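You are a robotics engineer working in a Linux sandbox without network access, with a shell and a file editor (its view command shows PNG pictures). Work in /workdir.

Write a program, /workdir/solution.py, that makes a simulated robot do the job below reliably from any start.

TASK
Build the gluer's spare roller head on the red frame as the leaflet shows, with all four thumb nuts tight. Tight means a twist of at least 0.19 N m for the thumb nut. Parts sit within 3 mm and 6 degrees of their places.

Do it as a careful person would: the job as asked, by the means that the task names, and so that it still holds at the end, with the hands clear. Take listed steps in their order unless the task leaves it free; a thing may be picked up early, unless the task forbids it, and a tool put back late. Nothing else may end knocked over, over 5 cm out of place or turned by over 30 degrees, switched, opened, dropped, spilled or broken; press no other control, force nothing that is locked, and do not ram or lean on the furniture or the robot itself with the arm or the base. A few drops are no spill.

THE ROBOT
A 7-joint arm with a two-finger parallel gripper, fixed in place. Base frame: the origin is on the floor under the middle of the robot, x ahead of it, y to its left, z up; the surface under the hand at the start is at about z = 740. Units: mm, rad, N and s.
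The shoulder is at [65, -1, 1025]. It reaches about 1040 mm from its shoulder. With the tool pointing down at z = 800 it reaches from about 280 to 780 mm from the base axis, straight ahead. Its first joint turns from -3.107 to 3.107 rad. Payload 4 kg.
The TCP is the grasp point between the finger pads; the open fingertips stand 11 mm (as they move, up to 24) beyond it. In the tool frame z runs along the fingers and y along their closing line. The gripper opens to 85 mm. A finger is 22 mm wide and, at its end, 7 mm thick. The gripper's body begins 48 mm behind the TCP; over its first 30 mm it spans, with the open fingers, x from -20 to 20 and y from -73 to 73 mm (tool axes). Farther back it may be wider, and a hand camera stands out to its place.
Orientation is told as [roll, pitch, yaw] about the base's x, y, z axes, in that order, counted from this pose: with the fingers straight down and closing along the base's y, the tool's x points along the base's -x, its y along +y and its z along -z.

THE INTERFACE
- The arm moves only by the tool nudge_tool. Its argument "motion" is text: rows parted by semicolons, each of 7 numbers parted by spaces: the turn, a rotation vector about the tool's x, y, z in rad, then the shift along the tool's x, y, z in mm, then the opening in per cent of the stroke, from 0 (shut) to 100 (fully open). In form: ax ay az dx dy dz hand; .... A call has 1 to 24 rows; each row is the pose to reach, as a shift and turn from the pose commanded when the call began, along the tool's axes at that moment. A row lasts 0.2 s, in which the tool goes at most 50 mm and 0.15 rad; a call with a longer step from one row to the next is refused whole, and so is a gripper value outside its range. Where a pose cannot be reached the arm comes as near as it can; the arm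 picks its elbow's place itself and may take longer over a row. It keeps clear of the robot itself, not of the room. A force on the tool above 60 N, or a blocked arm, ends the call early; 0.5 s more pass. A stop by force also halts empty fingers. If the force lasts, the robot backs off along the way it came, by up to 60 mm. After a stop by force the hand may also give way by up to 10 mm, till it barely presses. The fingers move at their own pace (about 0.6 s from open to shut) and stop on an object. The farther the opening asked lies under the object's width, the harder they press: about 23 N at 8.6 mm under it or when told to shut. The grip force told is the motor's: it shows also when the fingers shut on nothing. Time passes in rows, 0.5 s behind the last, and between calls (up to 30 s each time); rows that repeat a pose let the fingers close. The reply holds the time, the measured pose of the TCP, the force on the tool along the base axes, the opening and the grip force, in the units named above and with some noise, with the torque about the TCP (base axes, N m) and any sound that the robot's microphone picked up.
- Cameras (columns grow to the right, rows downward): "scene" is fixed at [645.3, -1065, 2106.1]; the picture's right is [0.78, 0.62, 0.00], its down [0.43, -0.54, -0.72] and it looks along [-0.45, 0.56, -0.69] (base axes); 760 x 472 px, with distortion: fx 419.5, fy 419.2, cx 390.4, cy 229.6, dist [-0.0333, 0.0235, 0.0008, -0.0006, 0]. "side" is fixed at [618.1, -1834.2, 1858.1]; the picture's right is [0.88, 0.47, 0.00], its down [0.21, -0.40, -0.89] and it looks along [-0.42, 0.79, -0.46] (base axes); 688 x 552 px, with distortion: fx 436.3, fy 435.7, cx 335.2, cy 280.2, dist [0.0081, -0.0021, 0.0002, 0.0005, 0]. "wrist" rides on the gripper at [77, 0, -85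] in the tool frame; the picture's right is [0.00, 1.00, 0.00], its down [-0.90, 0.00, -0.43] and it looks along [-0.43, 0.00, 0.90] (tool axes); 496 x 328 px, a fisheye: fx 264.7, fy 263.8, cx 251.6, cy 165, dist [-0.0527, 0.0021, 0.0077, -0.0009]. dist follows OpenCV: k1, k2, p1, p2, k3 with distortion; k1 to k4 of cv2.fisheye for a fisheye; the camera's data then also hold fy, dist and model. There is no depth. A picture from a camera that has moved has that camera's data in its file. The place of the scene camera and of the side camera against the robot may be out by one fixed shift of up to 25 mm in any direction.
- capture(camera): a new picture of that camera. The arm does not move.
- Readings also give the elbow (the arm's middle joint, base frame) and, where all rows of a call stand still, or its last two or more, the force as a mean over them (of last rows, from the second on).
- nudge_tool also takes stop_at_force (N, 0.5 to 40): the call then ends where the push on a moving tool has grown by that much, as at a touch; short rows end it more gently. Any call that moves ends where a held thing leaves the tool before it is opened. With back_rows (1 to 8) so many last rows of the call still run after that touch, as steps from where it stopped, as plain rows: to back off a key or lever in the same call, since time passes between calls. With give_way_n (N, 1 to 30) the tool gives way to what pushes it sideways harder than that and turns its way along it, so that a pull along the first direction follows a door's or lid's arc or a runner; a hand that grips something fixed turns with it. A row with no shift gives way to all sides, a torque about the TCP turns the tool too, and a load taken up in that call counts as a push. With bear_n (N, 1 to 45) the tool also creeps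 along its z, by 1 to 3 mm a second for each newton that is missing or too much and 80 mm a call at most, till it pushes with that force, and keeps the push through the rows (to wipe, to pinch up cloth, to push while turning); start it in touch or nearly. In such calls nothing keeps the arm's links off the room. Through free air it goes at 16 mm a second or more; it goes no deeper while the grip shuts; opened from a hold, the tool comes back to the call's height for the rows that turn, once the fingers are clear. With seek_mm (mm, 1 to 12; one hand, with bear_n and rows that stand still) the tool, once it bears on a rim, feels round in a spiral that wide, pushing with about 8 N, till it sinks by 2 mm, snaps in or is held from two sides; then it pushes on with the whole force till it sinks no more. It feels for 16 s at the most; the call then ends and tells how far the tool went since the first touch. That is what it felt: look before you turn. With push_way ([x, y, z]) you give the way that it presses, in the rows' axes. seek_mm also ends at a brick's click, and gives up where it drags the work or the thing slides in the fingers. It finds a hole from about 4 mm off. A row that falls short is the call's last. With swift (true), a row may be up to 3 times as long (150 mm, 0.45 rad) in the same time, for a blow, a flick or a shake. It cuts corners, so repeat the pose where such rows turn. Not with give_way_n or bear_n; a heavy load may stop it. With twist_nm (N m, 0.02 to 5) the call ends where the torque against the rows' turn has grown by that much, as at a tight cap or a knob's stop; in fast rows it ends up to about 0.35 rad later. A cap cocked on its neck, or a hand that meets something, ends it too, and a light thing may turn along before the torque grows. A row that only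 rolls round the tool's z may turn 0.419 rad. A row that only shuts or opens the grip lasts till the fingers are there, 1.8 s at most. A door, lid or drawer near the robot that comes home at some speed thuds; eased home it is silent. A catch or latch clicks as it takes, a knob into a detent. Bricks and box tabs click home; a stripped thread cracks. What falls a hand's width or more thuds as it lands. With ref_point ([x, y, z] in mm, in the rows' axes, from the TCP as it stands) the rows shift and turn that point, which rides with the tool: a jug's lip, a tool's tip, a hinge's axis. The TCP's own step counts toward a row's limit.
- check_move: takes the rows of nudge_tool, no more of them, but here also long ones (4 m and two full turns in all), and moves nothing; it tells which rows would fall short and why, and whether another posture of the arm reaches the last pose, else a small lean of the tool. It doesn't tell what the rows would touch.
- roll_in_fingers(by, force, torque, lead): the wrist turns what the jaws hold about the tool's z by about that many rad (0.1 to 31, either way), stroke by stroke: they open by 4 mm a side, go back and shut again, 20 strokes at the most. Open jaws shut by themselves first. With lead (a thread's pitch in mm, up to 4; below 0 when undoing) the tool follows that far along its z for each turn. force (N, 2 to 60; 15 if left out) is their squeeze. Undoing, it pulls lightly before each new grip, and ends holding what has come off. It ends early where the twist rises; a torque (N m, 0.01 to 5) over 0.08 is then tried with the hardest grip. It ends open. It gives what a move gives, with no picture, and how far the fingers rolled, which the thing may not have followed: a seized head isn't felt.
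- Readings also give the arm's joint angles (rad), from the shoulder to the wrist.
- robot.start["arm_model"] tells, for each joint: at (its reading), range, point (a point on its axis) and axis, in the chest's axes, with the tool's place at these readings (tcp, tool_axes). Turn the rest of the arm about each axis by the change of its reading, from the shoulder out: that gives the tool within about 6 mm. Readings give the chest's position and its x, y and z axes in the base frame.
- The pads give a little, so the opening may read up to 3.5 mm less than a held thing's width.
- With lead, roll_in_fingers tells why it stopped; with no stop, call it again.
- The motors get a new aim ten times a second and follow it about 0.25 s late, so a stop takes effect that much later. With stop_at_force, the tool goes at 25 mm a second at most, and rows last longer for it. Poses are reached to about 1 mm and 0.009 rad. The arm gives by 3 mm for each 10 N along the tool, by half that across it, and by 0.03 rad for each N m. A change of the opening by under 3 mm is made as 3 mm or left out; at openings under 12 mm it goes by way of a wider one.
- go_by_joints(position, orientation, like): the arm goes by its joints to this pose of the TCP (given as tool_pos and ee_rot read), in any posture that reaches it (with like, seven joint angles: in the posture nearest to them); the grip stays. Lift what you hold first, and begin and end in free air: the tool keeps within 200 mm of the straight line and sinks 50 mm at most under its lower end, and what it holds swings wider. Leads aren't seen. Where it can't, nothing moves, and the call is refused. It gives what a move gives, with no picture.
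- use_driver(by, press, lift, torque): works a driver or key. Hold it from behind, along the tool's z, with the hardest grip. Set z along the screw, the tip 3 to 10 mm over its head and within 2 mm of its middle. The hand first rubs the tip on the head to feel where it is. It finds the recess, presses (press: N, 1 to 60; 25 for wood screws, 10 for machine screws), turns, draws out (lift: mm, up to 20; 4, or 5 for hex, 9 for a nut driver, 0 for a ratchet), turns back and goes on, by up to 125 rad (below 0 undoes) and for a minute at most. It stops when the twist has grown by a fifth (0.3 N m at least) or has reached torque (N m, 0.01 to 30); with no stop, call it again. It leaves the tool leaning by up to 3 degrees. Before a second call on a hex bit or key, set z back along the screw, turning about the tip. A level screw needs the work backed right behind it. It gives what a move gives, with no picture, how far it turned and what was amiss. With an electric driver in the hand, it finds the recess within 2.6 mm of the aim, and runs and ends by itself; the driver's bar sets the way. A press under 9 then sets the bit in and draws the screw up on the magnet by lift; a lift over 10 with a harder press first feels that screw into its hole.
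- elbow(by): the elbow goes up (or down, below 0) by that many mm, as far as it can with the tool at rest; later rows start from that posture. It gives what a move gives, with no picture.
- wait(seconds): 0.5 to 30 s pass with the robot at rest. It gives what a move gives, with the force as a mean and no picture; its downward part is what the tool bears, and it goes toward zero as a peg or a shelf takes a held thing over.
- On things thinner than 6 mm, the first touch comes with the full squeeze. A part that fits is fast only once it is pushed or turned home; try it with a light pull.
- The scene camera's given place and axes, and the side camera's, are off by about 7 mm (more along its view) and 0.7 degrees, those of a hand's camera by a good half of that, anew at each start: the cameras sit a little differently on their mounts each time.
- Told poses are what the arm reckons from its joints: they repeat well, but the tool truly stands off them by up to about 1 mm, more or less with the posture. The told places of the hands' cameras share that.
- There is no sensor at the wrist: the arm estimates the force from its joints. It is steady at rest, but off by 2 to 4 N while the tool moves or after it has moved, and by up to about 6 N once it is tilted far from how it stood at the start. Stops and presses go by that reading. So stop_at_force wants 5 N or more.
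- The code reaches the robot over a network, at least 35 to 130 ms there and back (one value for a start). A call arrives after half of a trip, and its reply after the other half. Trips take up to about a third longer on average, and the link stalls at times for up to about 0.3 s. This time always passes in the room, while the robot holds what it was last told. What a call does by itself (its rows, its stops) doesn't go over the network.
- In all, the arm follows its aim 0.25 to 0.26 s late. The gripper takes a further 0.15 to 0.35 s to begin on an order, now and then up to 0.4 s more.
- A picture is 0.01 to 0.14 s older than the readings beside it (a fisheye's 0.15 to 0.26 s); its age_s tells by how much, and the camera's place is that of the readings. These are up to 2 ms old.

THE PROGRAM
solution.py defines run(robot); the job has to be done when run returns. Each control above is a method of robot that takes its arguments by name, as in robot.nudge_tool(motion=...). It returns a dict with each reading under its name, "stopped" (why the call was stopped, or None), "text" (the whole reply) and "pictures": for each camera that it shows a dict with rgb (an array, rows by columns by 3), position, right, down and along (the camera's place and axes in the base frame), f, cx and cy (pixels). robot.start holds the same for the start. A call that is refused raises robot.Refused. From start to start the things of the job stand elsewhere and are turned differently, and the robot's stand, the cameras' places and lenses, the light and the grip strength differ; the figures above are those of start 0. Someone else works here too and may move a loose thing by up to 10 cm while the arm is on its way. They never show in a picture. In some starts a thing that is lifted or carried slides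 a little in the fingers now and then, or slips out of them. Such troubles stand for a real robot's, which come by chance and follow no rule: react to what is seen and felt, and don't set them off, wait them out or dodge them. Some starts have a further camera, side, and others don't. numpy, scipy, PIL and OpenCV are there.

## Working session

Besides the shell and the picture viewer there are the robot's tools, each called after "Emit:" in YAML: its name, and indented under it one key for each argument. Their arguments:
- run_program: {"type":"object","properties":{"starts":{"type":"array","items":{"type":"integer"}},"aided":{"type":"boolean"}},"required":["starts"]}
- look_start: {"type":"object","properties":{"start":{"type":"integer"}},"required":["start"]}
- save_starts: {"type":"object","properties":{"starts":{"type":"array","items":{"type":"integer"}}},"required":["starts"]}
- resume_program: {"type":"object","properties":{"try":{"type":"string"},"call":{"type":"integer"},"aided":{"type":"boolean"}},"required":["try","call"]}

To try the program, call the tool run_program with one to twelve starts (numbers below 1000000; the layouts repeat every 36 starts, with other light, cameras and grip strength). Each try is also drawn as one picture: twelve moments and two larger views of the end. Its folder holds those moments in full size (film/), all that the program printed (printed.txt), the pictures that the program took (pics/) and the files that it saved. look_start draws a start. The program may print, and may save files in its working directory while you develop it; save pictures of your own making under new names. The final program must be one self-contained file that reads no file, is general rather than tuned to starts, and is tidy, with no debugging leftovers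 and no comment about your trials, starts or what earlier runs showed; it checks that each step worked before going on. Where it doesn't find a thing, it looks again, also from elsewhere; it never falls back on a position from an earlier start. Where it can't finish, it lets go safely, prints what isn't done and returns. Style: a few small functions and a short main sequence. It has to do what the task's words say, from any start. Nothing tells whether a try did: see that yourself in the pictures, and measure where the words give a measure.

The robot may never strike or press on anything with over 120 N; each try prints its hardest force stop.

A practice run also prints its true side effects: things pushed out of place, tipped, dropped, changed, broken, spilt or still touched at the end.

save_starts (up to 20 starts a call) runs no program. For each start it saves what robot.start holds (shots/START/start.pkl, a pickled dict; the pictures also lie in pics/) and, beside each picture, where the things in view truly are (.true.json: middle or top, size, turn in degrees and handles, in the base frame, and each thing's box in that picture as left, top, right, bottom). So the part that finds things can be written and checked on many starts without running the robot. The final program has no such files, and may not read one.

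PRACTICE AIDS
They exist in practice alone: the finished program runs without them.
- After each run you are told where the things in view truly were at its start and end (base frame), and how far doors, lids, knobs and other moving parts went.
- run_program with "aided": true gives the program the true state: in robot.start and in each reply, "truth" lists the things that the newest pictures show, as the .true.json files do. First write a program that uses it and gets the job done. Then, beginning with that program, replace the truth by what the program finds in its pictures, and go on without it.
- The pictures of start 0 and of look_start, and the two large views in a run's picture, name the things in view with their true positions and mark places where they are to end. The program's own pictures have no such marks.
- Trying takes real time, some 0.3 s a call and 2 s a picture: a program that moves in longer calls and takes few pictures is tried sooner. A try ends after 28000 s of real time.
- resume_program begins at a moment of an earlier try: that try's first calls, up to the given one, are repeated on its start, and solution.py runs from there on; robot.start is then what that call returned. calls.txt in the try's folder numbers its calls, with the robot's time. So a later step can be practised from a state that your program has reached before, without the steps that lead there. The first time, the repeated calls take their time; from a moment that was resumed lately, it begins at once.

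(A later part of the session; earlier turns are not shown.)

View /workdir/pics/a.png

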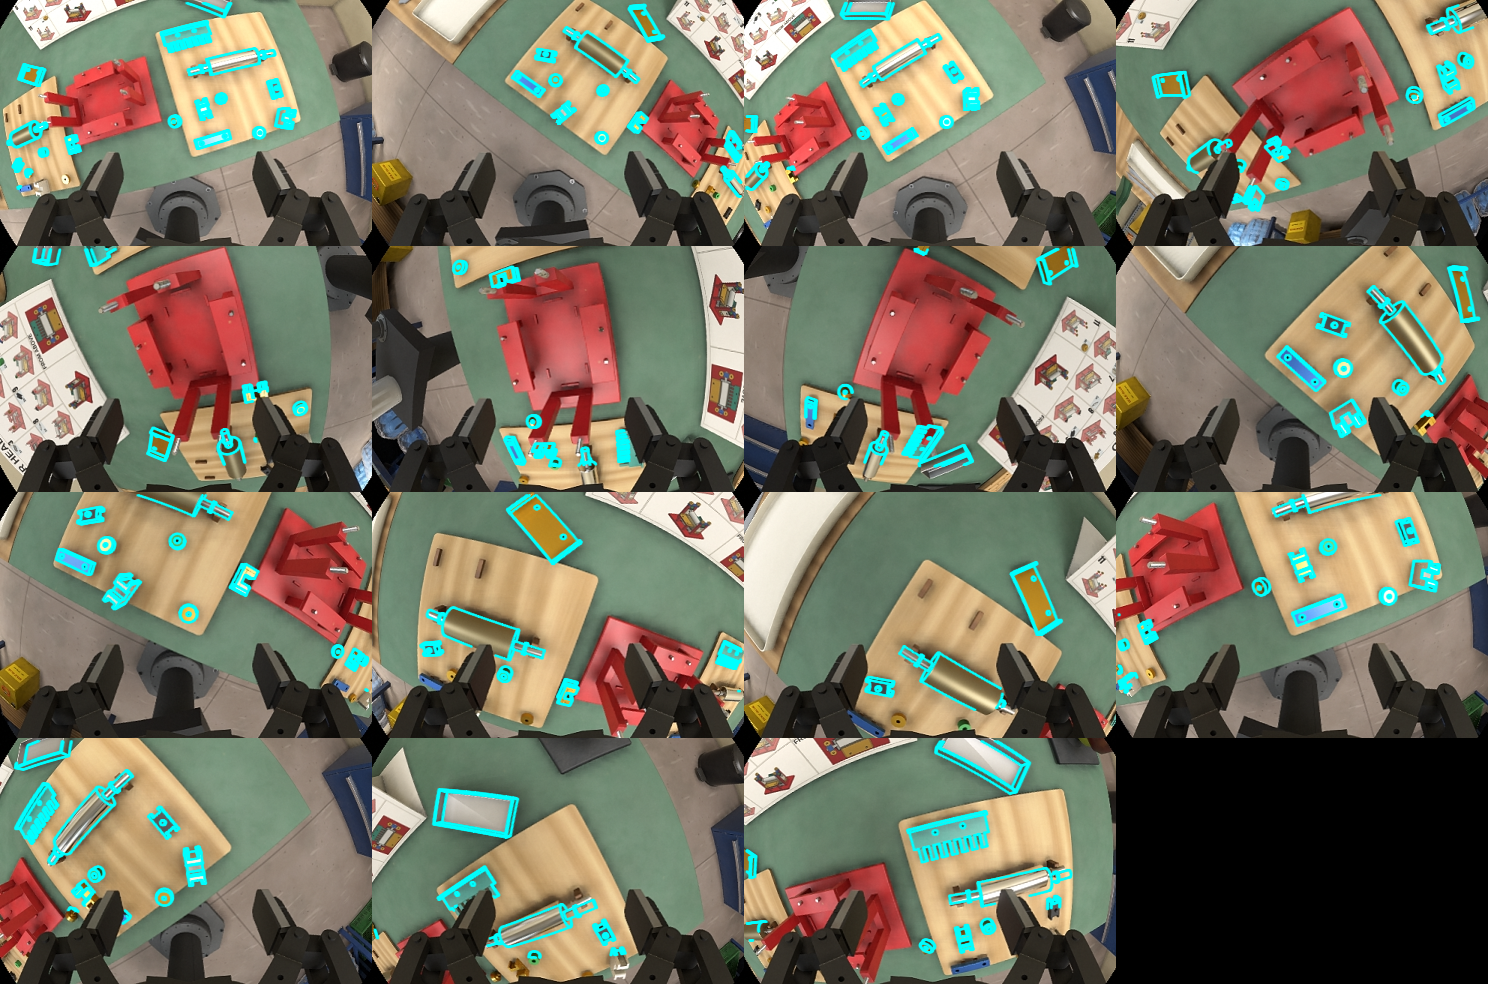

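View /workdir/pics/b.png

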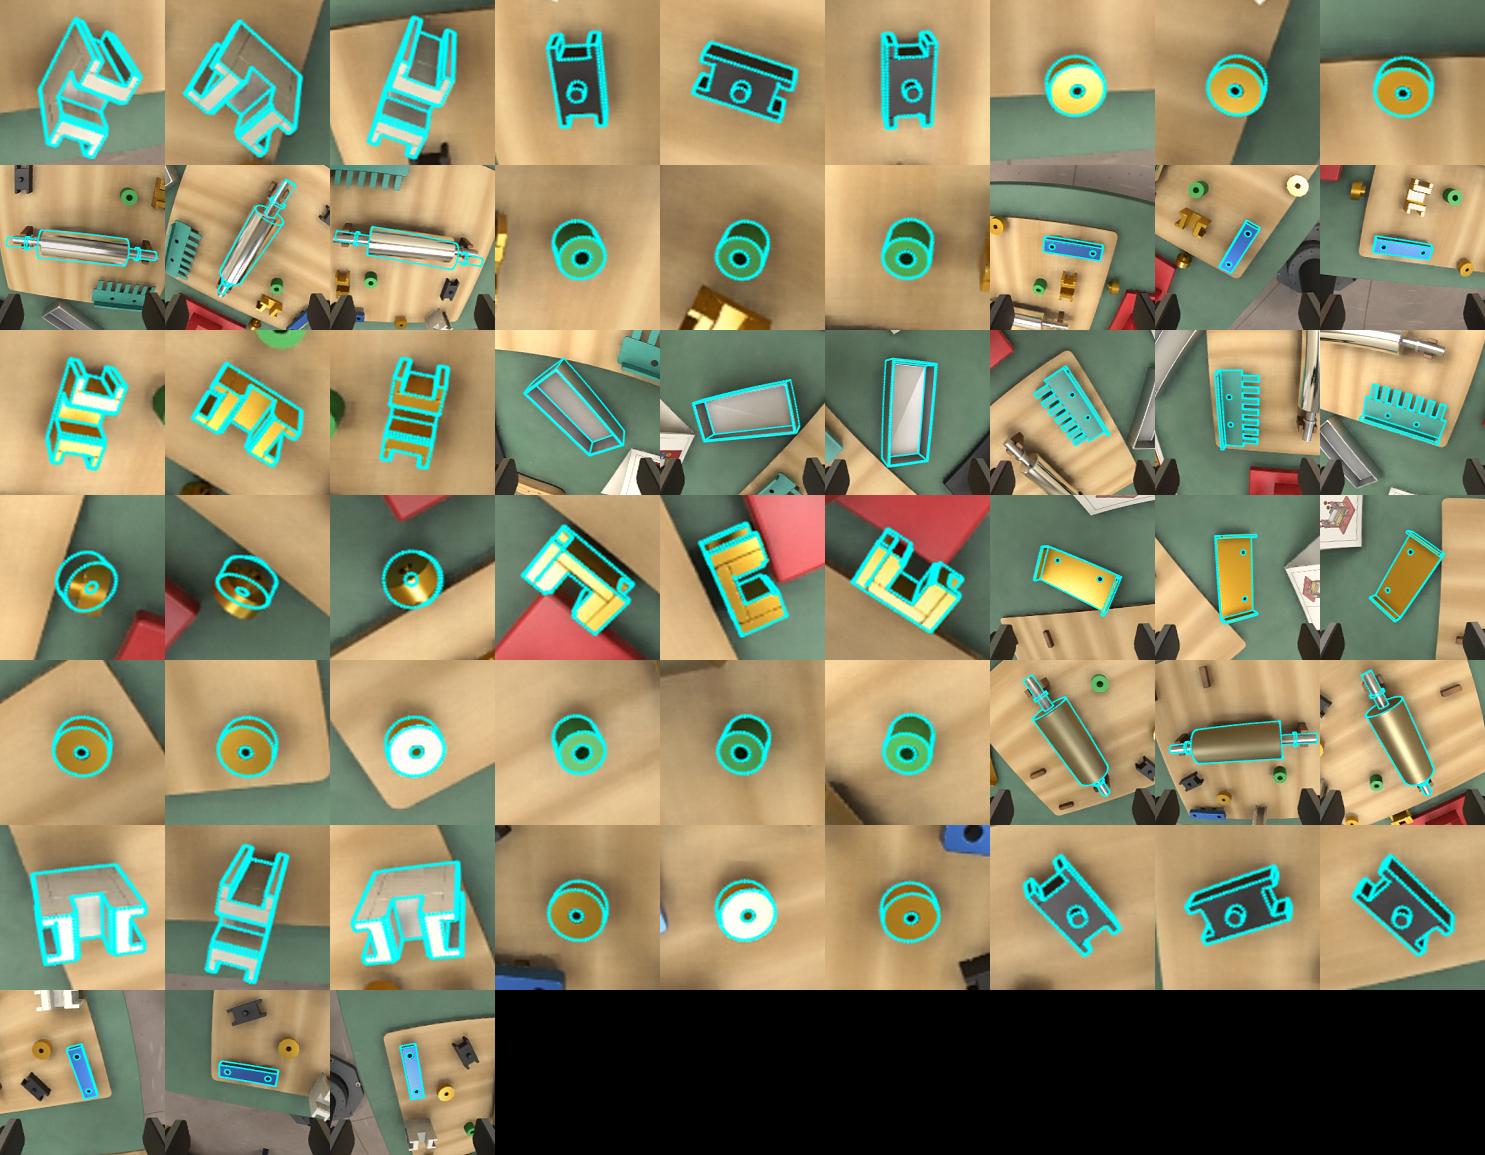

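```bash
cd /workdir && ls && wc -l src/*.py && cat src/1_model.py
```

```text
__pycache__
dev
pics
runs
shots
solution.py
src
start0
  290 src/1_model.py
  284 src/2_vision.py
  117 src/3_bench.py
  147 src/4_arm.py
   91 src/5_look.py
  929 total
"""Builds the gluer's spare roller head on the red frame, in the order of the leaflet.

Models of the parts are fitted to the hand camera's pictures. Lengths are in mm, angles in rad,
and a pose is a 4 x 4 matrix in the base frame.
"""
from dataclasses import dataclass
from functools import lru_cache
from itertools import product

import cv2
import numpy as np
from numpy.linalg import inv, norm
from scipy.spatial.transform import Rotation

X, Y, Z = np.eye(3)
TABLE, BOARD = 740.0, 749.0
SHOULDER = np.array([60.0, 0.0, 1025.0])


class Trouble(Exception):
    """A step did not work out."""


# ---------------------------------------------------------------- geometry

def pose(place=(0, 0, 0), turn=(0, 0, 0)):
    result = np.eye(4)
    result[:3, :3] = cv2.Rodrigues(np.array(turn, float))[0]
    result[:3, 3] = place
    return result


def put_at(T, place):
    return pose(place - T[:3, 3]) @ T


def apply(T, points):
    return np.asarray(points, float) @ T[:3, :3].T + T[:3, 3]


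def turn_of(T):
    return Rotation.from_matrix(T[:3, :3]).as_rotvec()


def angle(a, b):
    return np.arctan2(norm(np.cross(a, b)), np.dot(a, b))


def wrap(a):
    return (a + np.pi) % (2 * np.pi) - np.pi


def around(count):
    return np.arange(count) * 2 * np.pi / count


def spaced(low, high, step):
    """The middles of equal pieces, about a step long, from low to high."""
    count = max(1, round((high - low) / step))
    return low + (np.arange(count) + 0.5) * (high - low) / count


def lattice(*axes):
    return np.stack(np.meshgrid(*axes, indexing='ij'), -1).reshape(-1, len(axes)).astype(float)


def mirrored(box, *axes):
    boxes = [tuple(box)]
    for axis in axes:
        boxes += [tuple(-v if i // 2 == axis else v for i, v in enumerate(b)) for b in boxes]
    return boxes


def on_rod(rod, height, heading, scale=1.0):
    axis, u, v, radius = rod[:4]
    rows = np.broadcast_arrays(height, u + scale * radius * np.cos(heading), v + scale * radius * np.sin(heading))
    return np.array([rows[(i - axis) % 3].ravel() for i in range(3)]).T


class Shape:
    """Boxes (x0, x1, y0, y1, z0, z1), and rods and holes (axis, u, v, radius, from, to)."""

    def __init__(self, boxes=(), rods=(), holes=(), step=1.5, grain=1.4):
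        corners = np.array(boxes, float).reshape(-1, 3, 2)
        self.low, self.high, self.rods, self.step = corners.min(2), corners.max(2), rods, step
        edges = [*self.box_edges(), *self.rims([*rods, *holes])]
        self.edges, self.tangents = (np.vstack(part) for part in zip(*edges))
        self.skin = np.vstack(list(self.faces(grain)))
        self.pieces = [lattice(*box) for box in corners]
        self.pieces += [on_rod(rod, np.array(rod[4:])[:, None], around(16)) for rod in rods]
        self.middle = (self.skin.min(0) + self.skin.max(0)) / 2
        self.size = np.ptp(self.skin, axis=0)

    def box_edges(self):
        for (low, high), axis in product(zip(self.low, self.high), range(3)):
            points = lattice(*[spaced(low[i], high[i], self.step) if i == axis else (low[i], high[i])
                               for i in range(3)])
            along, u, v = np.roll(np.eye(3), -axis, 0)
            filled = sum(self.contains(points + 0.1 * (i * u + j * v)) for i, j in product((1, -1), repeat=2))
            points = points[filled % 2 == 1]
            yield points, np.tile(along, (len(points), 1))

    def rims(self, rods):
        for rod in rods:
            heading = around(max(12, round(2 * np.pi * rod[3] / self.step)))
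            for height in rod[4:]:
                yield on_rod(rod, height, heading), on_rod((rod[0], 0, 0, 1), 0, heading + np.pi / 2)

    def faces(self, grain):
        def span(low, high):
            return np.linspace(low, high, int((high - low) / grain) + 2)
        for (low, high), axis in product(zip(self.low, self.high), range(3)):
            yield lattice(*[(low[i], high[i]) if i == axis else span(low[i], high[i]) for i in range(3)])
        for rod in self.rods:
            heading = around(int(2 * np.pi * rod[3] / grain) + 4)
            yield on_rod(rod, span(*rod[4:])[:, None], heading)
            for height in rod[4:]:
                yield on_rod(rod, height, heading, span(0, rod[3])[:, None] / rod[3])

    def contains(self, points, margin=0.0):
        inside = ((points[:, None] > self.low - margin) & (points[:, None] < self.high + margin)).all(2).any(1)
        for axis, u, v, radius, low, high in self.rods:
            h, a, b = np.roll(points, -axis, 1).T
            inside |= (np.hypot(a - u, b - v) < radius + margin) & (h > low - margin) & (h < high + margin)
        return inside

    def hides(self, eye, points, shrink=0.15):
        """For each point: does the shape lie between it and the eye?"""
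        starts = np.float32(points.T)
        rays = np.float32(eye)[:, None] - starts + np.float32(1e-4)
        a, b = ((np.float32(side.T)[:, :, None] - starts[:, None]) / rays[:, None]
                for side in (self.low + shrink, self.high - shrink))
        hidden = (np.minimum(a, b).max(0, initial=0) < np.maximum(a, b).min(0, initial=1)).any(0)
        for axis, u, v, radius, low, high in self.rods:
            order = [axis, (axis + 1) % 3, (axis + 2) % 3]
            (h, p, q), (dh, dp, dq) = starts[order] - [[0], [u], [v]], rays[order]
            square = dp * dp + dq * dq
            nearest = -(p * dp + q * dq) / square
            half = np.sqrt(np.maximum(nearest ** 2 - (p * p + q * q - (radius - shrink) ** 2) / square, 0))
            a, b = (low + shrink - h) / dh, (high - shrink - h) / dh
            hidden |= (np.maximum(np.maximum(nearest - half, 0), np.minimum(a, b))
                       < np.minimum(np.minimum(nearest + half, 1), np.maximum(a, b)))
        return hidden

    def outline(self, eye, most):
        """Points and tangents of the edges that an eye sees, and the length that each stands for."""
        points, tangents = [self.edges], [self.tangents]
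        for rod in self.rods:
            u, v = eye[(rod[0] + 1) % 3] - rod[1], eye[(rod[0] + 2) % 3] - rod[2]
            grazing = np.arctan2(v, u) + np.array([[1], [-1]]) * np.arccos(min(1, rod[3] / np.hypot(u, v)))
            points.append(on_rod(rod, spaced(*rod[4:], self.step), grazing))
            tangents.append(0 * points[-1] + (X, Y, Z)[rod[0]])
        points, tangents = np.vstack(points), np.vstack(tangents)
        share = min(1, most / len(points))
        chosen = np.flatnonzero(np.arange(len(points)) * 0.618034 % 1 < share)
        chosen = chosen[~self.hides(eye, points[chosen])]
        return points[chosen], tangents[chosen], self.step / share


# ---------------------------------------------------------------- the gripper and the parts

def fingertip(width):
    """How far the fingertips stand beyond the TCP."""
    return np.sqrt(57.5 ** 2 - (width / 2 - 5.5) ** 2) - 33


@lru_cache
def gripper(width):
    tip, half = fingertip(width), width / 2
    boxes = mirrored((-11, 11, half, half + 7.5, tip - 38, tip), 1)
    for up in range(6, 48, 7):
        boxes += mirrored((-13, 13, half + 5, half + 13.5 + 0.4 * up, tip - up - 7, tip - up), 1)
    boxes += mirrored((-20, 20, max(half - 5, 9), half + 25, -60, tip - 42), 1)
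    boxes += mirrored((-20, 20, half, 63 + width / 7, -100, tip - 48), 1)
    boxes += [(-20, 20, -45, 45, -105, -48), (30, 99, -14, 14, -125, -83), (0, 82, -48, 48, -168, -145)]
    return Shape(boxes, [(2, 0, 0, 39, -146, -90), (2, 0, 0, 47, -230, -146)], step=50, grain=3)


@lru_cache
def fingers(width):
    """What of the gripper can stand in the camera's way."""
    tip, half = fingertip(width), width / 2
    return Shape(mirrored((-12, 12, half - 0.5, half + 8.5, tip - 38, tip + 1), 1)
                 + mirrored((-10, 10, half, half + 16, tip - 38, tip - 5), 1)
                 + mirrored((-21, 21, half - 1, half + 38, -100, tip - 37), 1)
                 + [(-21, 21, -45, 45, -100, -47)], step=50, grain=5)


def bearing_block(height, notch):
    return Shape([(-10.4, 10.4, -14.5, 14.5, 0, notch)] + mirrored((6.6, 10.4, 14.5, 20.5, 0, height), 0, 1)
                 + mirrored((-10.4, 10.4, 6.4, 14.5, notch, height - 2), 1)
                 + mirrored((-10.4, 10.4, 7.9, 14.5, height - 2, height), 1))


def roller(radius):
    ends = [(6, 55, 100), (6, -100, -55), (8.5, 71, 74), (8.5, -74, -71)]
    return Shape(rods=[(0, 0, 0, *rod) for rod in [(radius, -55, 55), *ends]], step=2)


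def uprights(radius, low, high, xs, ys):
    return [(2, x, y, radius, low, high) for x, y in product(xs, ys)]


# Hue (degrees), saturation and brightness ranges, in pictures balanced on the boards' wood.
COLOURS = dict(
    red=(-12, 12, 0.42, 1, 0.15, 9), mat=(68, 150, 0.11, 0.33, 0.15, 9), wood=(28, 41, 0.33, 0.61, 0.4, 9),
    brass=(32, 70, 0.63, 1, 0.2, 9), glare=(0, 90, 0, 1, 4, 9), green=(100, 140, 0.36, 1, 0.15, 9),
    teal=(145, 185, 0.3, 1, 0.15, 9), blue=(185, 235, 0.25, 1, 0.3, 9), black=(-60, 65, 0, 0.3, 0, 0.46),
    grey=(-60, 68, 0, 0.3, 0.36, 9), pale=(-60, 300, 0, 0.09, 0.2, 9), olive=(36, 50, 0.25, 0.63, 0.2, 0.72))


@dataclass(eq=False)
class Pinch:
    """A way to hold a part."""
    axis: int            # the part's axis along which the fingers close
    width: float
    middle: tuple        # the point between the pads
    depths: tuple        # how far the fingertips may reach past it, the best first
    cost: float = 0.0


@dataclass(eq=False)
class Kind:
    name: str
    shape: Shape
    colours: tuple
    seats: tuple = ()          # where such parts belong, in the frame's axes
    entry: float = 0.0         # the height in the frame at which its guides take it
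    pinches: tuple = ()
    slide: float = 0.0         # how far it may be left to slide down its guides
    round_about: int = None    # the axis about which any turn leaves it the same
    same_turned: tuple = (2,)  # the axes about which half a turn leaves it the same

    @property
    def large(self):
        return self.shape.size.max() > 60


def towers(z, ys=(0,)):
    return tuple((x, y, z) for x, y in product((85.2, -85.2), ys))


def block_pinches(height, depths):
    return Pinch(0, 20.8, (0, 0, height), depths), Pinch(1, 41, (0, 0, height), (7, 3, -2), 0.5)


FRAME = Kind('frame', Shape(
    [(-115, 115, -80, 80, 0, 12.5)]
    + mirrored((79.3, 91, 15.1, 35, 12.5, 139.5), 0, 1) + mirrored((79.3, 91, 17.6, 35, 139.5, 142.5), 0, 1)
    + mirrored((79.3, 91, -15.1, 15.1, 12.5, 40), 0)
    + mirrored((-50, 50, 41.6, 72, 65, 71), 1) + mirrored((39.5, 49.5, 52, 70, 12.5, 65), 0, 1)
    + mirrored((67, 70, -14.5, 14.5, 12.5, 20.4), 0) + mirrored((37, 53, 30.1, 33.1, 12.5, 20.4), 0, 1),
    uprights(3, 142.5, 166, (85.2, -85.2), (26, -26))
    + uprights(2.5, 71, 80.4, (32, -32), (-63.2,)) + uprights(2.5, 71, 80.4, (20, -20), (63.2,)),
    step=2), ('red',), same_turned=())
TROUGH = Kind('glue trough', Shape(
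    [(-66, 66, -29, 29, 0, 2)] + mirrored((-66, 66, 27, 29, 2, 27), 1) + mirrored((64, 66, -27, 27, 2, 27), 0),
    step=2), ('grey', 'pale'), ((0, 0, 12.5),), 20.4,
    (Pinch(1, 58, (0, 0, 22), (4, 8)), *(Pinch(1, 2, (0, y, 20), (5, 10), 0.3) for y in (28, -28)),
     *(Pinch(0, 2, (x, 0, 15), (8, 3), 0.6) for x in (65, -65))), slide=40)
SHORT = Kind('short bearing block', bearing_block(22, 7), ('brass', 'glare'), towers(40), 142.5,
             block_pinches(14, (3, 6, 0)), slide=28)
RIBBED = Kind('ribbed glue roller', roller(23.4), ('olive',), ((0, 0, 53),), 71,
              (Pinch(1, 46.8, (0, 0, 0), (7,)),), slide=20, round_about=0)
COMB = Kind('stripper comb', Shape(
    [(-55, 55, -5, 25, 0, 3), (-55, 55, 21.5, 25, 3, 15)]
    + [(x - 3.75, x + 3.75, -25, -5, 0, 3) for x in range(-45, 46, 15)],
    holes=uprights(3.4, 0, 3, (20, -20), (12,)), step=2), ('teal',), ((0, 51.2, 71),), 80.4,
    tuple(Pinch(1, 3.5, (x, 23.25, 10), (5, 2, -1), abs(x) / 60) for x in (0, 36, -36)), slide=3, same_turned=())
PLATE = Kind('feed plate', Shape(
    [(-55, 55, -25, 25, 0, 3)] + mirrored((52, 55, -25, 25, 3, 15), 0),
    holes=uprights(3.5, 0, 3, (32, -32), (-12,)), step=2), ('brass', 'glare'), ((0, -51.2, 71),), 80.4,
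    (*(Pinch(0, 3, (x, y, 10), (5, 2, -1), abs(y) / 30) for x in (53.5, -53.5) for y in (0, -7)),
     *(Pinch(1, 50, (x, 0, 7), (5, 2, -1), 0.8) for x in (49, -49))), slide=3, same_turned=())
TALL = Kind('tall bearing block', bearing_block(48, 32), ('grey', 'pale'), towers(62), 142.5,
            block_pinches(30, (7, 2, -4)))
CHROME = Kind('chrome roller', roller(18), ('grey', 'pale'), ((0, 0, 100),), 119,
              (Pinch(1, 36, (0, 0, 0), (8,)),), slide=2, round_about=0)
KEEPER = Kind('keeper block', Shape(
    [(-10.4, 10.4, -14.5, 14.5, 0, 14)] + mirrored((6.6, 10.4, 14.5, 20.5, 0, 14), 0, 1),
    [(2, 0, 0, 3.4, 14, 20)]), ('black', 'pale'), towers(110), 142.5, block_pinches(8, (5, 2, -1)))
BUFFER = Kind('green buffer', Shape(rods=[(2, 0, 0, 10, 0, 18)], holes=[(2, 0, 0, 3.8, 0, 18)]), ('green',),
              towers(124), 130, (Pinch(0, 20, (0, 0, 9), (5, 2, -2)),), round_about=2, same_turned=(0,))
BAR = Kind('bridge bar', Shape([(-9, 9, -37, 37, 0, 10)], holes=uprights(3.7, 0, 10, (0,), (26, -26))), ('blue',),
           towers(142.5), 166, (Pinch(0, 18, (0, 0, 5), (4, 1)), Pinch(1, 74, (0, 0, 5), (3, 0), 1)),
           same_turned=(0, 1, 2))
NUT = Kind('thumb nut', Shape(rods=[(2, 0, 0, 12.1, 5, 15), (2, 0, 0, 6, 0, 5)], holes=[(2, 0, 0, 2.6, 0, 15)]),
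           ('brass', 'glare'), towers(152.5, (26, -26)), 166, (Pinch(0, 24.2, (0, 0, 10), (5, 2, -1)),),
           round_about=2, same_turned=())
LEAFLET = (TROUGH, SHORT, RIBBED, COMB, PLATE, TALL, CHROME, KEEPER, BUFFER, BAR, NUT)
```

```bash
cd /workdir && cat src/2_vision.py src/3_bench.py
```

```text
# ---------------------------------------------------------------- pictures

CAMERA = pose((77, 0, -85), (0, -0.446, 0)) @ pose(turn=Z * np.pi / 2)
FREE = np.array([30, 30, 30, 1, 1, 1])  # how loosely a fit is tied to the pose it starts from
UPRIGHT = np.array([30, 30, 1, 0.002, 0.002, 1])


def to_hsv(rgb):
    hsv = cv2.cvtColor(rgb.astype(np.float32) / 255, cv2.COLOR_RGB2HSV)
    hsv[..., 0] = (hsv[..., 0] + 60) % 360 - 60
    return hsv


def within(hsv, ranges):
    return ((hsv >= ranges[::2]) & (hsv <= ranges[1::2])).all(-1)


def white_balance(picture):
    """The gains that give the boards their usual colour."""
    wood = picture['rgb'][within(to_hsv(picture['rgb']), (27, 42, 0.3, 0.6, 0.42, 1))]
    return np.array([190, 150, 100]) / np.median(wood, 0) if len(wood) > 2000 else np.ones(3)


def balanced_hsv(image, gains):
    """Hue, saturation and brightness, with a clipped red restored and glare set apart."""
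    rgb = image * gains
    rgb[..., 0] = np.maximum(rgb[..., 0], (image[..., 0] > 248) * 1.27 * rgb[..., 1])
    hsv = to_hsv(rgb)
    hsv[image[..., 1] > 243] = (60, 0, 5)
    return hsv


def edge_maps(image):
    """How much of an edge lies at or next to each pixel, for eight directions."""
    image = cv2.GaussianBlur(image, (0, 0), 0.7)
    du, dv = (cv2.Sobel(image, cv2.CV_32F, *order) / 8 for order in ((1, 0), (0, 1)))
    uu, uv, vv = (du * du).sum(2), (du * dv).sum(2), (dv * dv).sum(2)
    maps = (((uu - vv) * np.cos(a) + 2 * uv * np.sin(a)) / (uu + vv + 50) for a in around(8))
    return [cv2.GaussianBlur(m.clip(0).astype(np.float32) ** 2, (0, 0), 1) for m in maps]


class View:
    """A picture of the hand camera, whose error of mounting is `mount`."""

    def __init__(self, picture, width, gains, mount):
        self.lens, self.fingers = picture, fingers(round(width))
        told = pose(picture['position'])
        told[:3, :3] = Rotation.from_matrix(np.array([picture[k] for k in ('right', 'down', 'along')]).T).as_matrix()
        self.tool = told @ inv(CAMERA)
        self.remount(mount)
        self.image = cv2.GaussianBlur(picture['rgb'].astype(np.float32), (0, 0), 0.5)
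        self.hsv = balanced_hsv(cv2.GaussianBlur(self.image, (0, 0), 0.6), gains)
        self.edges, self.masks = edge_maps(self.image), {}
        rows, columns = self.image.shape[:2]
        self.field = cv2.circle(np.zeros((rows, columns), np.float32), (columns // 2, rows // 2), 262, 1, -1)
        self.field[:4] = self.field[-4:] = self.field[:, :4] = self.field[:, -4:] = 0

    def remount(self, mount):
        self.camera = self.tool @ CAMERA @ mount
        self.eye = self.camera[:3, 3]

    def mask(self, colours):
        if colours not in self.masks:
            self.masks[colours] = np.any([within(self.hsv, COLOURS[c]) for c in colours], 0).astype(np.float32)
        return self.masks[colours]

    def project(self, points):
        local, lens = (points - self.eye) @ self.camera[:3, :3], self.lens
        off = np.hypot(local[..., 0], local[..., 1]) + 1e-9
        theta = np.minimum(np.arctan2(off, local[..., 2]), 1.4)
        (k1, k2, k3, k4), t = lens['dist'][:4], theta * theta
        scale = theta * (1 + t * (k1 + t * (k2 + t * (k3 + t * k4)))) / off
        return local[..., :2] * scale[..., None] * (lens['f'], lens['fy']) + (lens['cx'], lens['cy'])

    def in_the_way(self, place, radius, others=()):
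        """Those of the fingers and the other things that may hide something near a place."""
        sight, found = place - self.eye, []
        for shape, T in [(self.fingers, self.tool), *others]:
            offset = apply(T, shape.middle) - self.eye
            along = np.clip(offset @ sight / (sight @ sight), 0, 1)
            if norm(offset - along * sight) < norm(shape.size) / 2 + along * radius:
                found.append((shape, inv(T)))
        return found

    def sees(self, points, others=()):
        seen = lookup(self.field, self.project(points)) > 0
        if seen.any():
            for shape, back in self.in_the_way(points.mean(0), norm(np.ptp(points, axis=0)), others):
                seen[seen] = ~shape.hides(apply(back, self.eye), apply(back, points[seen]), 0)
        return seen

    def outline(self, shape, T, most=3000):
        """The edge points that face the camera: place, pixel, normal, pixels per mm of shift, length in pixels."""
        points, tangents, step = shape.outline((self.eye - T[:3, 3]) @ T[:3, :3], most)
        points = apply(T, points)
        uv = self.project(points[:, None] + 0.1 * np.eye(4, 3))
        slope = (uv[:, :3] - uv[:, 3:]) * 10
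        along = np.einsum('ni,nij->nj', tangents @ T[:3, :3].T, slope)
        length = np.hypot(*along.T) + 1e-9
        return points, uv[:, 3], along[:, ::-1] * [-1, 1] / length[:, None], slope, length * step

    def visible(self, shape, T, others):
        outline = self.outline(shape, T)
        seen = self.sees(outline[0], others)
        return [column[seen] for column in outline]

    def nearest_edges(self, uv, normal, reach):
        """How far along each normal the nearest edge lies, and how clear it is (0 to 1)."""
        steps = np.arange(-round(2 * reach) - 2, round(2 * reach) + 3) / 2
        line = uv[:, None] + steps[:, None] * normal[:, None]
        left, middle, right = (sample(self.image, line + k * (normal[:, None, ::-1] * [1, -1])) for k in (-1, 0, 1))
        profile = (left + middle + right) / 3
        rise = norm(profile[:, 2:] - profile[:, :-2], axis=2)
        a, b, c, steps = rise[:, :-2], rise[:, 1:-1], rise[:, 2:], steps[2:-2]
        peaks = ((b >= a) & (b > c)) * b / (b + 12) * np.exp(-1.4 * (steps / reach) ** 2)
        rows, best = np.arange(len(uv)), peaks.argmax(1)
        a, b, c = a[rows, best], b[rows, best], c[rows, best]
        offset = steps[best] + 0.25 * ((a - c) / np.minimum(a - 2 * b + c, -1e-6)).clip(-1, 1)
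        slant = norm(left - right, axis=2)[rows, best + 2] / 2
        return offset, (peaks[rows, best] > 0) * ((b - 2 - 1.5 * slant) / 12).clip(0, 1)

    def covered(self, things):
        """The pixels that things (shape, pose) take up."""
        mask = np.zeros(self.image.shape[:2], np.uint8)
        for shape, T in things:
            for piece in shape.pieces:
                corners = (self.project(apply(T, piece)) * 8).astype(np.int32)
                cv2.fillConvexPoly(mask, cv2.convexHull(corners), 1, shift=3)
        return mask

    def clear_of(self, things):
        """The pixels that show neither the fingers nor the things."""
        return self.field * (1 - cv2.dilate(self.covered([(self.fingers, self.tool), *things]), disc(2)))


def disc(radius):
    return cv2.getStructuringElement(cv2.MORPH_ELLIPSE, (2 * radius + 1,) * 2)


def lookup(image, uv):
    u, v = (uv + 0.5).astype(int).T
    return image[v.clip(0, image.shape[0] - 1), u.clip(0, image.shape[1] - 1)]


def sample(image, uv):
    uv = uv.astype(np.float32)
    return cv2.remap(image, uv[..., 0], uv[..., 1], cv2.INTER_LINEAR, borderMode=cv2.BORDER_REPLICATE)


def edge_terms(view, shape, T, others, reach):
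    """Edge points, their pixels per mm across the edge, their misses in pixels and their weights."""
    points, uv, normal, slope, length = view.visible(shape, T, others)
    if not len(points):
        return points, points, length, length
    miss, clear = view.nearest_edges(uv, normal, reach)
    return points, np.einsum('nij,nj->ni', slope, normal), miss, clear * np.minimum(length / 2, 1)


def solve(rows, miss, weight, reach, offset, spread):
    """The robust least-squares step, for unknowns that stand `offset` from where they are expected."""
    step, tie = np.zeros(len(spread)), 1 / np.asarray(spread, float) ** 2
    for _ in range(5):
        w = weight / (1 + ((miss - rows @ step) / (0.3 * reach)) ** 2) ** 1.5
        step = np.linalg.solve(rows.T @ (rows * w[:, None]) + np.diag(tie), rows.T @ (w * miss) - tie * offset)
    return step


def motion_rows(points, across, T):
    return np.c_[across, np.cross(points - T[:3, 3], across)].reshape(-1, 2, 3) @ T[:3, :3]


def fit(shape, T, views, spread=FREE, others=(), reaches=(4, 3, 2.5, 2, 1.5, 1.5), axes=np.eye(4), prior=None):
    """Moves a shape until its edges lie on those in the views; `spread` counts along `axes`."""
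    start = put_at(axes, apply(T if prior is None else prior, shape.middle))
    held = inv(start) @ (T if prior is None else prior)
    anchor = T @ inv(held)
    for reach in reaches:
        terms = [edge_terms(view, shape, anchor @ held, others, reach) for view in views]
        points, across, miss, weight = (np.concatenate(part) for part in zip(*terms))
        moved = inv(start) @ anchor
        step = solve(motion_rows(points, across, anchor).reshape(-1, 6), miss, weight, reach,
                     np.r_[moved[:3, 3], turn_of(moved)], spread)
        anchor = anchor @ pose(step[:3], step[3:])
    return anchor @ held


def calibrate(frame, views):
    """Fits the frame's pose and the camera's error of mounting together."""
    mount = np.eye(4)
    for reach in (10, 8, 6, 5, 4, 3, 2.5, 2, 1.5, 1.5):
        rows, misses, weights = [], [], []
        for view in views:
            view.remount(mount)
            points, across, miss, weight = edge_terms(view, FRAME.shape, frame, (), reach)
            rows.append(np.c_[motion_rows(points, across, frame), -motion_rows(points, across, view.camera)])
            misses.append(miss)
            weights.append(weight)
        rows = np.vstack(rows)
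        step = solve(np.c_[rows[:, :, :3].reshape(-1, 6), rows[:, :, 3:].reshape(-1, 6)], np.concatenate(misses),
                     np.concatenate(weights), reach, 0, [9, 9, 1e-3, 1e-5, 1e-5, 0.1, 5, 5, 5, 0.02, 0.02, 0.02])
        frame, mount = frame @ pose(step[:3], step[3:6]), mount @ pose(step[6:9], step[9:])
    for view in views:
        view.remount(mount)
    return frame, mount


@dataclass(eq=False)
class Sighting:
    """A pose for a part, and how well the pictures bear it out."""
    pose: np.ndarray
    edges: float    # the share of its visible edges that were found
    fill: float     # the share of its area that has its colour
    length: float   # the visible edges, in pixels
    spill: float    # the area around it that has its colour, as a share of its own

    @property
    def worth(self):
        """For choosing between poses of one part."""
        return self.length * (self.edges - 0.3 - 0.3 * self.spill)

    @property
    def merit(self):
        """For telling whether the part is there at all."""
        return (self.edges + 0.3 * min(self.fill, 0.5) - 0.5 * self.spill - 0.05) * self.length / (self.length + 30)


def judge(kind, T, views, others=()):
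    found, length, area, filled, spilt = 0, 1e-9, 1e-9, 0, 0
    for view in views:
        _, uv, normal, _, lengths = view.visible(kind.shape, T, others)
        if len(uv):
            miss, clear = view.nearest_edges(uv, normal, 1.5)
            found, length = found + lengths @ (clear * np.exp(-(miss / 0.9) ** 2)), length + lengths.sum()
            body, clear, colour = view.covered([(kind.shape, T)]), view.clear_of(others), view.mask(kind.colours)
            area, filled = area + (body * clear).sum(), filled + (body * clear * colour).sum()
            spilt += ((cv2.dilate(body, disc(5)) - body) * clear * colour).sum()
    return Sighting(T, found / length, filled / area, length, spilt / area)


def search(kind, views, poses, shifts, others=(), keep=6):
    """The most promising of the poses, each moved by the best of the shifts."""
    shape, moves = kind.shape, np.float32(np.c_[shifts, np.ones(len(shifts))])
    inner = shape.skin[np.arange(60) * 7919 % len(shape.skin)] * 0.85 + shape.middle * 0.15
    scores, counts = np.zeros((len(poses), len(shifts))), np.full(len(poses), 30.0)
    for view in views:
        clear, centre = view.clear_of(()), apply(poses[0], shape.middle)
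        clear *= 1 - view.covered([(s, T) for s, T in others if norm(apply(T, s.middle) - view.eye) < norm(centre - view.eye)])
        maps = np.array([*view.edges, 0.5 * view.mask(kind.colours)]) * clear
        for i, T in enumerate(poses):
            _, uv, normal, slope, _ = view.outline(shape, T, 200)
            fill = view.project(apply(T, inner[:len(uv) // 2]))
            layers = np.r_[np.round(np.arctan2(normal[:, 1], normal[:, 0]) * 8 / np.pi) % 8, np.full(len(fill), 8)]
            terms = np.float32(np.concatenate([np.r_[slope, slope[:len(fill)]], np.r_[uv, fill][:, None] + 0.5], 1))
            u, v = (np.int32(moves @ terms[..., k].T) for k in (0, 1))
            scores[i] += maps.take(u + v * clear.shape[1] + np.int32(layers * clear.size), mode='clip').sum(1)
            counts[i] += 0.3 * len(uv) + 0.7 * lookup(clear, uv).sum()
    order = np.argsort(-scores.max(1) / counts)[:keep]
    return [pose(shifts[scores[i].argmax()]) @ poses[i] for i in order]


@lru_cache
def ways_to_lie(kind, tipped):
    """Poses on the plane z = 0, about the z axis: upright and a little tilted, or tipped over."""
    shape, ways = kind.shape, {}
    tilts = (0.3, np.pi / 2, np.pi) if tipped else (0, 0.14)
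    if not kind.large:
        tilts = (0.85, np.pi / 2, 2.3, 2.8, np.pi) if tipped else (0, 0.35)
    spread, lopsided = np.cov(shape.edges.T), shape.edges.mean(0) - shape.middle
    for tilt, side, yaw in product(tilts, around(4), around(60 if kind.large else 20)):
        T = pose(turn=Z * yaw) @ pose(turn=Y * tilt) @ pose(turn=Z * side) @ pose(-shape.middle)
        look = np.r_[(T[:3, :3] @ spread @ T[:3, :3].T).ravel(), T[:3, :3] @ lopsided * 10]
        ways.setdefault(tuple(np.round(look + 0.123)), pose(-Z * apply(T, shape.edges)[:, 2].min()) @ T)
    return list(ways.values())


def recognise(kind, place, views, others, tipped):
    """The best pose for a part of this kind that lies about this place on the bench."""
    span = np.arange(-6, 7) * 3 if kind.large else np.arange(-3, 4) * 2.5
    poses = [pose((*place[:2], TABLE)) @ T for T in ways_to_lie(kind, tipped)]
    shifts = lattice(span, span, (0, 9, 18) if kind.large else (0, 4.5, 9))
    fits = [fit(kind.shape, T, views, others=others) for T in search(kind, views, poses, shifts, others)]
    return max((judge(kind, T, views, others) for T in fits), key=lambda sighting: sighting.worth)


# ---------------------------------------------------------------- the bench

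CELL, EXTENT = 3, 1440  # the grid of the overhead maps


@dataclass(eq=False)
class Part:
    kind: Kind
    pose: np.ndarray
    seat: tuple = None  # set once it is built in

    @property
    def middle(self):
        return apply(self.pose, self.kind.shape.middle)


def blobs(mask, least):
    """The outlines of the patches in a map that are larger than `least` square mm."""
    outlines = cv2.findContours(mask.astype(np.uint8), cv2.RETR_EXTERNAL, cv2.CHAIN_APPROX_SIMPLE)[0]
    return [outline for outline in outlines if cv2.contourArea(outline) * CELL ** 2 > least]


def opened(mask, radius):
    return cv2.morphologyEx(mask.astype(np.uint8), cv2.MORPH_OPEN, disc(round(radius / CELL)))


def filled(like, outlines):
    mask = np.zeros(like.shape, np.uint8)
    for outline in outlines:
        cv2.fillConvexPoly(mask, np.int32(np.round(outline)), 1)
    return mask


class Bench:
    """What is known of the bench: the frame, the parts and the height of what they lie on."""

    def __init__(self, centre):
        self.corner = np.round(centre[:2]) - EXTENT // 2
        steps = np.arange(EXTENT // CELL) * CELL + CELL // 2
        self.cells = np.dstack([*np.meshgrid(self.corner[0] + steps, self.corner[1] + steps), np.zeros((len(steps),) * 2)])
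        self.frame, self.parts = None, []
        self.area = np.ones(self.cells.shape[:2], np.uint8)  # where parts can lie
        self.ground = self.area * TABLE
        self.bare, self.boards = self.area < 0, []

    def things(self, but=None, near=None):
        """Shapes and poses of the frame and the parts (near a place)."""
        return [(FRAME.shape, self.frame)] * (self.frame is not None) + [
            (part.kind.shape, part.pose) for part in self.parts
            if part is not but and (near is None or norm(part.middle - near) < 60 + part.kind.shape.size.max() / 2)]

    def overhead(self, views, colours, height, things):
        """For each cell at this height, the share of the views that show these colours there."""
        hits, seen = 0, 0.02
        for view in views:
            uv = view.project(self.cells + Z * height)
            weight = sample(view.clear_of(things), uv) * (200 / norm(self.cells + Z * height - view.eye, axis=2)) ** 2
            behind = view.eye + (self.cells + Z * height - view.eye) * (view.eye[2] - TABLE) / (view.eye[2] - height)
            weight *= sample(self.area, (behind[..., :2] - self.corner) / CELL)
            hits, seen = hits + weight * sample(view.mask(colours), uv), seen + weight
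        return np.float32(hits / seen)

    def chart(self, views):
        """Maps the mat, the boards and tall things like the leaflet."""
        self.area[:] = 1
        mat = self.overhead(views, ('mat',), TABLE, self.things())
        wood = self.overhead(views, ('wood',), BOARD, self.things())
        top = filled(mat, [cv2.convexHull(np.vstack(blobs(opened(mat > 0.5, 6), 5000)))])
        outlines = [cv2.boxPoints(cv2.minAreaRect(b)) for b in blobs(opened(wood > 0.5, 9) * top, 30000)]
        boards = filled(mat, outlines)
        self.boards = [np.c_[(outline + 0.5) * CELL + self.corner, np.full(4, BOARD)] for outline in outlines]
        strange = (cv2.blur(mat + wood, (5, 5)) < 0.3) * top * (1 - boards) * (1 - self.footprint(self.things(), 30))
        tall = filled(mat, [cv2.convexHull(b) for b in blobs(opened(strange, 45), 0)])
        tall |= cv2.dilate(tall, disc(24 // CELL)) * strange
        self.area = cv2.erode(top * (1 - tall), disc(2)) * (norm(self.cells[..., :2] - SHOULDER[:2], axis=2) < 990)
        self.ground = np.where(boards, BOARD, TABLE) + np.minimum(270, 2.5 * CELL * cv2.distanceTransform(tall, cv2.DIST_L2, 3))
        self.bare = np.where(boards, wood, mat) * self.area > 0.6

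    def footprint(self, things, margin):
        outlines = [cv2.convexHull(np.float32((apply(T, shape.edges)[:, :2] - self.corner) / CELL)) for shape, T in things]
        return cv2.dilate(filled(self.area, outlines), disc(margin // CELL))

    def hints(self, kind, views, count):
        """The places with the most of a kind's colour that no known part explains."""
        size = np.sort(kind.shape.size)
        share = self.overhead(views, kind.colours, BOARD + 0.6 * kind.shape.size[2], self.things())
        blur = 0.28 * np.sqrt(size[1] * size[2]) / CELL
        share = cv2.GaussianBlur(share, (0, 0), blur) - cv2.GaussianBlur(share, (0, 0), 2 * blur)
        peaks = (share == cv2.dilate(share, disc(4))) & (share > 0.04) & (self.area > 0)
        return self.cells[peaks][np.argsort(-share[peaks])[:count]] + Z * (BOARD + 10)

    def missing(self, kind):
        return len(kind.seats) - sum(part.kind is kind for part in self.parts)

    def discover(self, views):
        """Adds the missing parts that the views show: first the plain cases, then tipped and doubtful ones."""
        kinds = sorted(LEAFLET, key=lambda kind: -kind.shape.size.max())
        for tipped, kind in product((False, True), kinds):
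            sightings = []
            for place in self.hints(kind, views, self.missing(kind) + 6) if self.missing(kind) else ():
                others = self.things(near=place)
                nearest = sorted((v for v in views if v.sees(place[None], others[:1])[0]), key=lambda v: norm(v.eye - place))
                if len(nearest) > 1:
                    sightings += [recognise(kind, place, nearest[:4], others, way) for way in {False, tipped}]
            sightings.sort(key=lambda sighting: -sighting.merit)
            if DEBUG: DEBUG('discover', kind, tipped, sightings)
            for sighting in sightings:
                part = Part(kind, sighting.pose)
                if self.missing(kind) and sighting.merit > (0.38 if tipped else 0.55) and self.has_room_for(part):
                    self.parts.append(part)

    def has_room_for(self, part):
        skin = apply(part.pose, part.kind.shape.skin[::11])
        return all(shape.contains(apply(inv(T), skin), 1).mean() < 0.12 for shape, T in self.things(part, part.middle))
DEBUG = None
```

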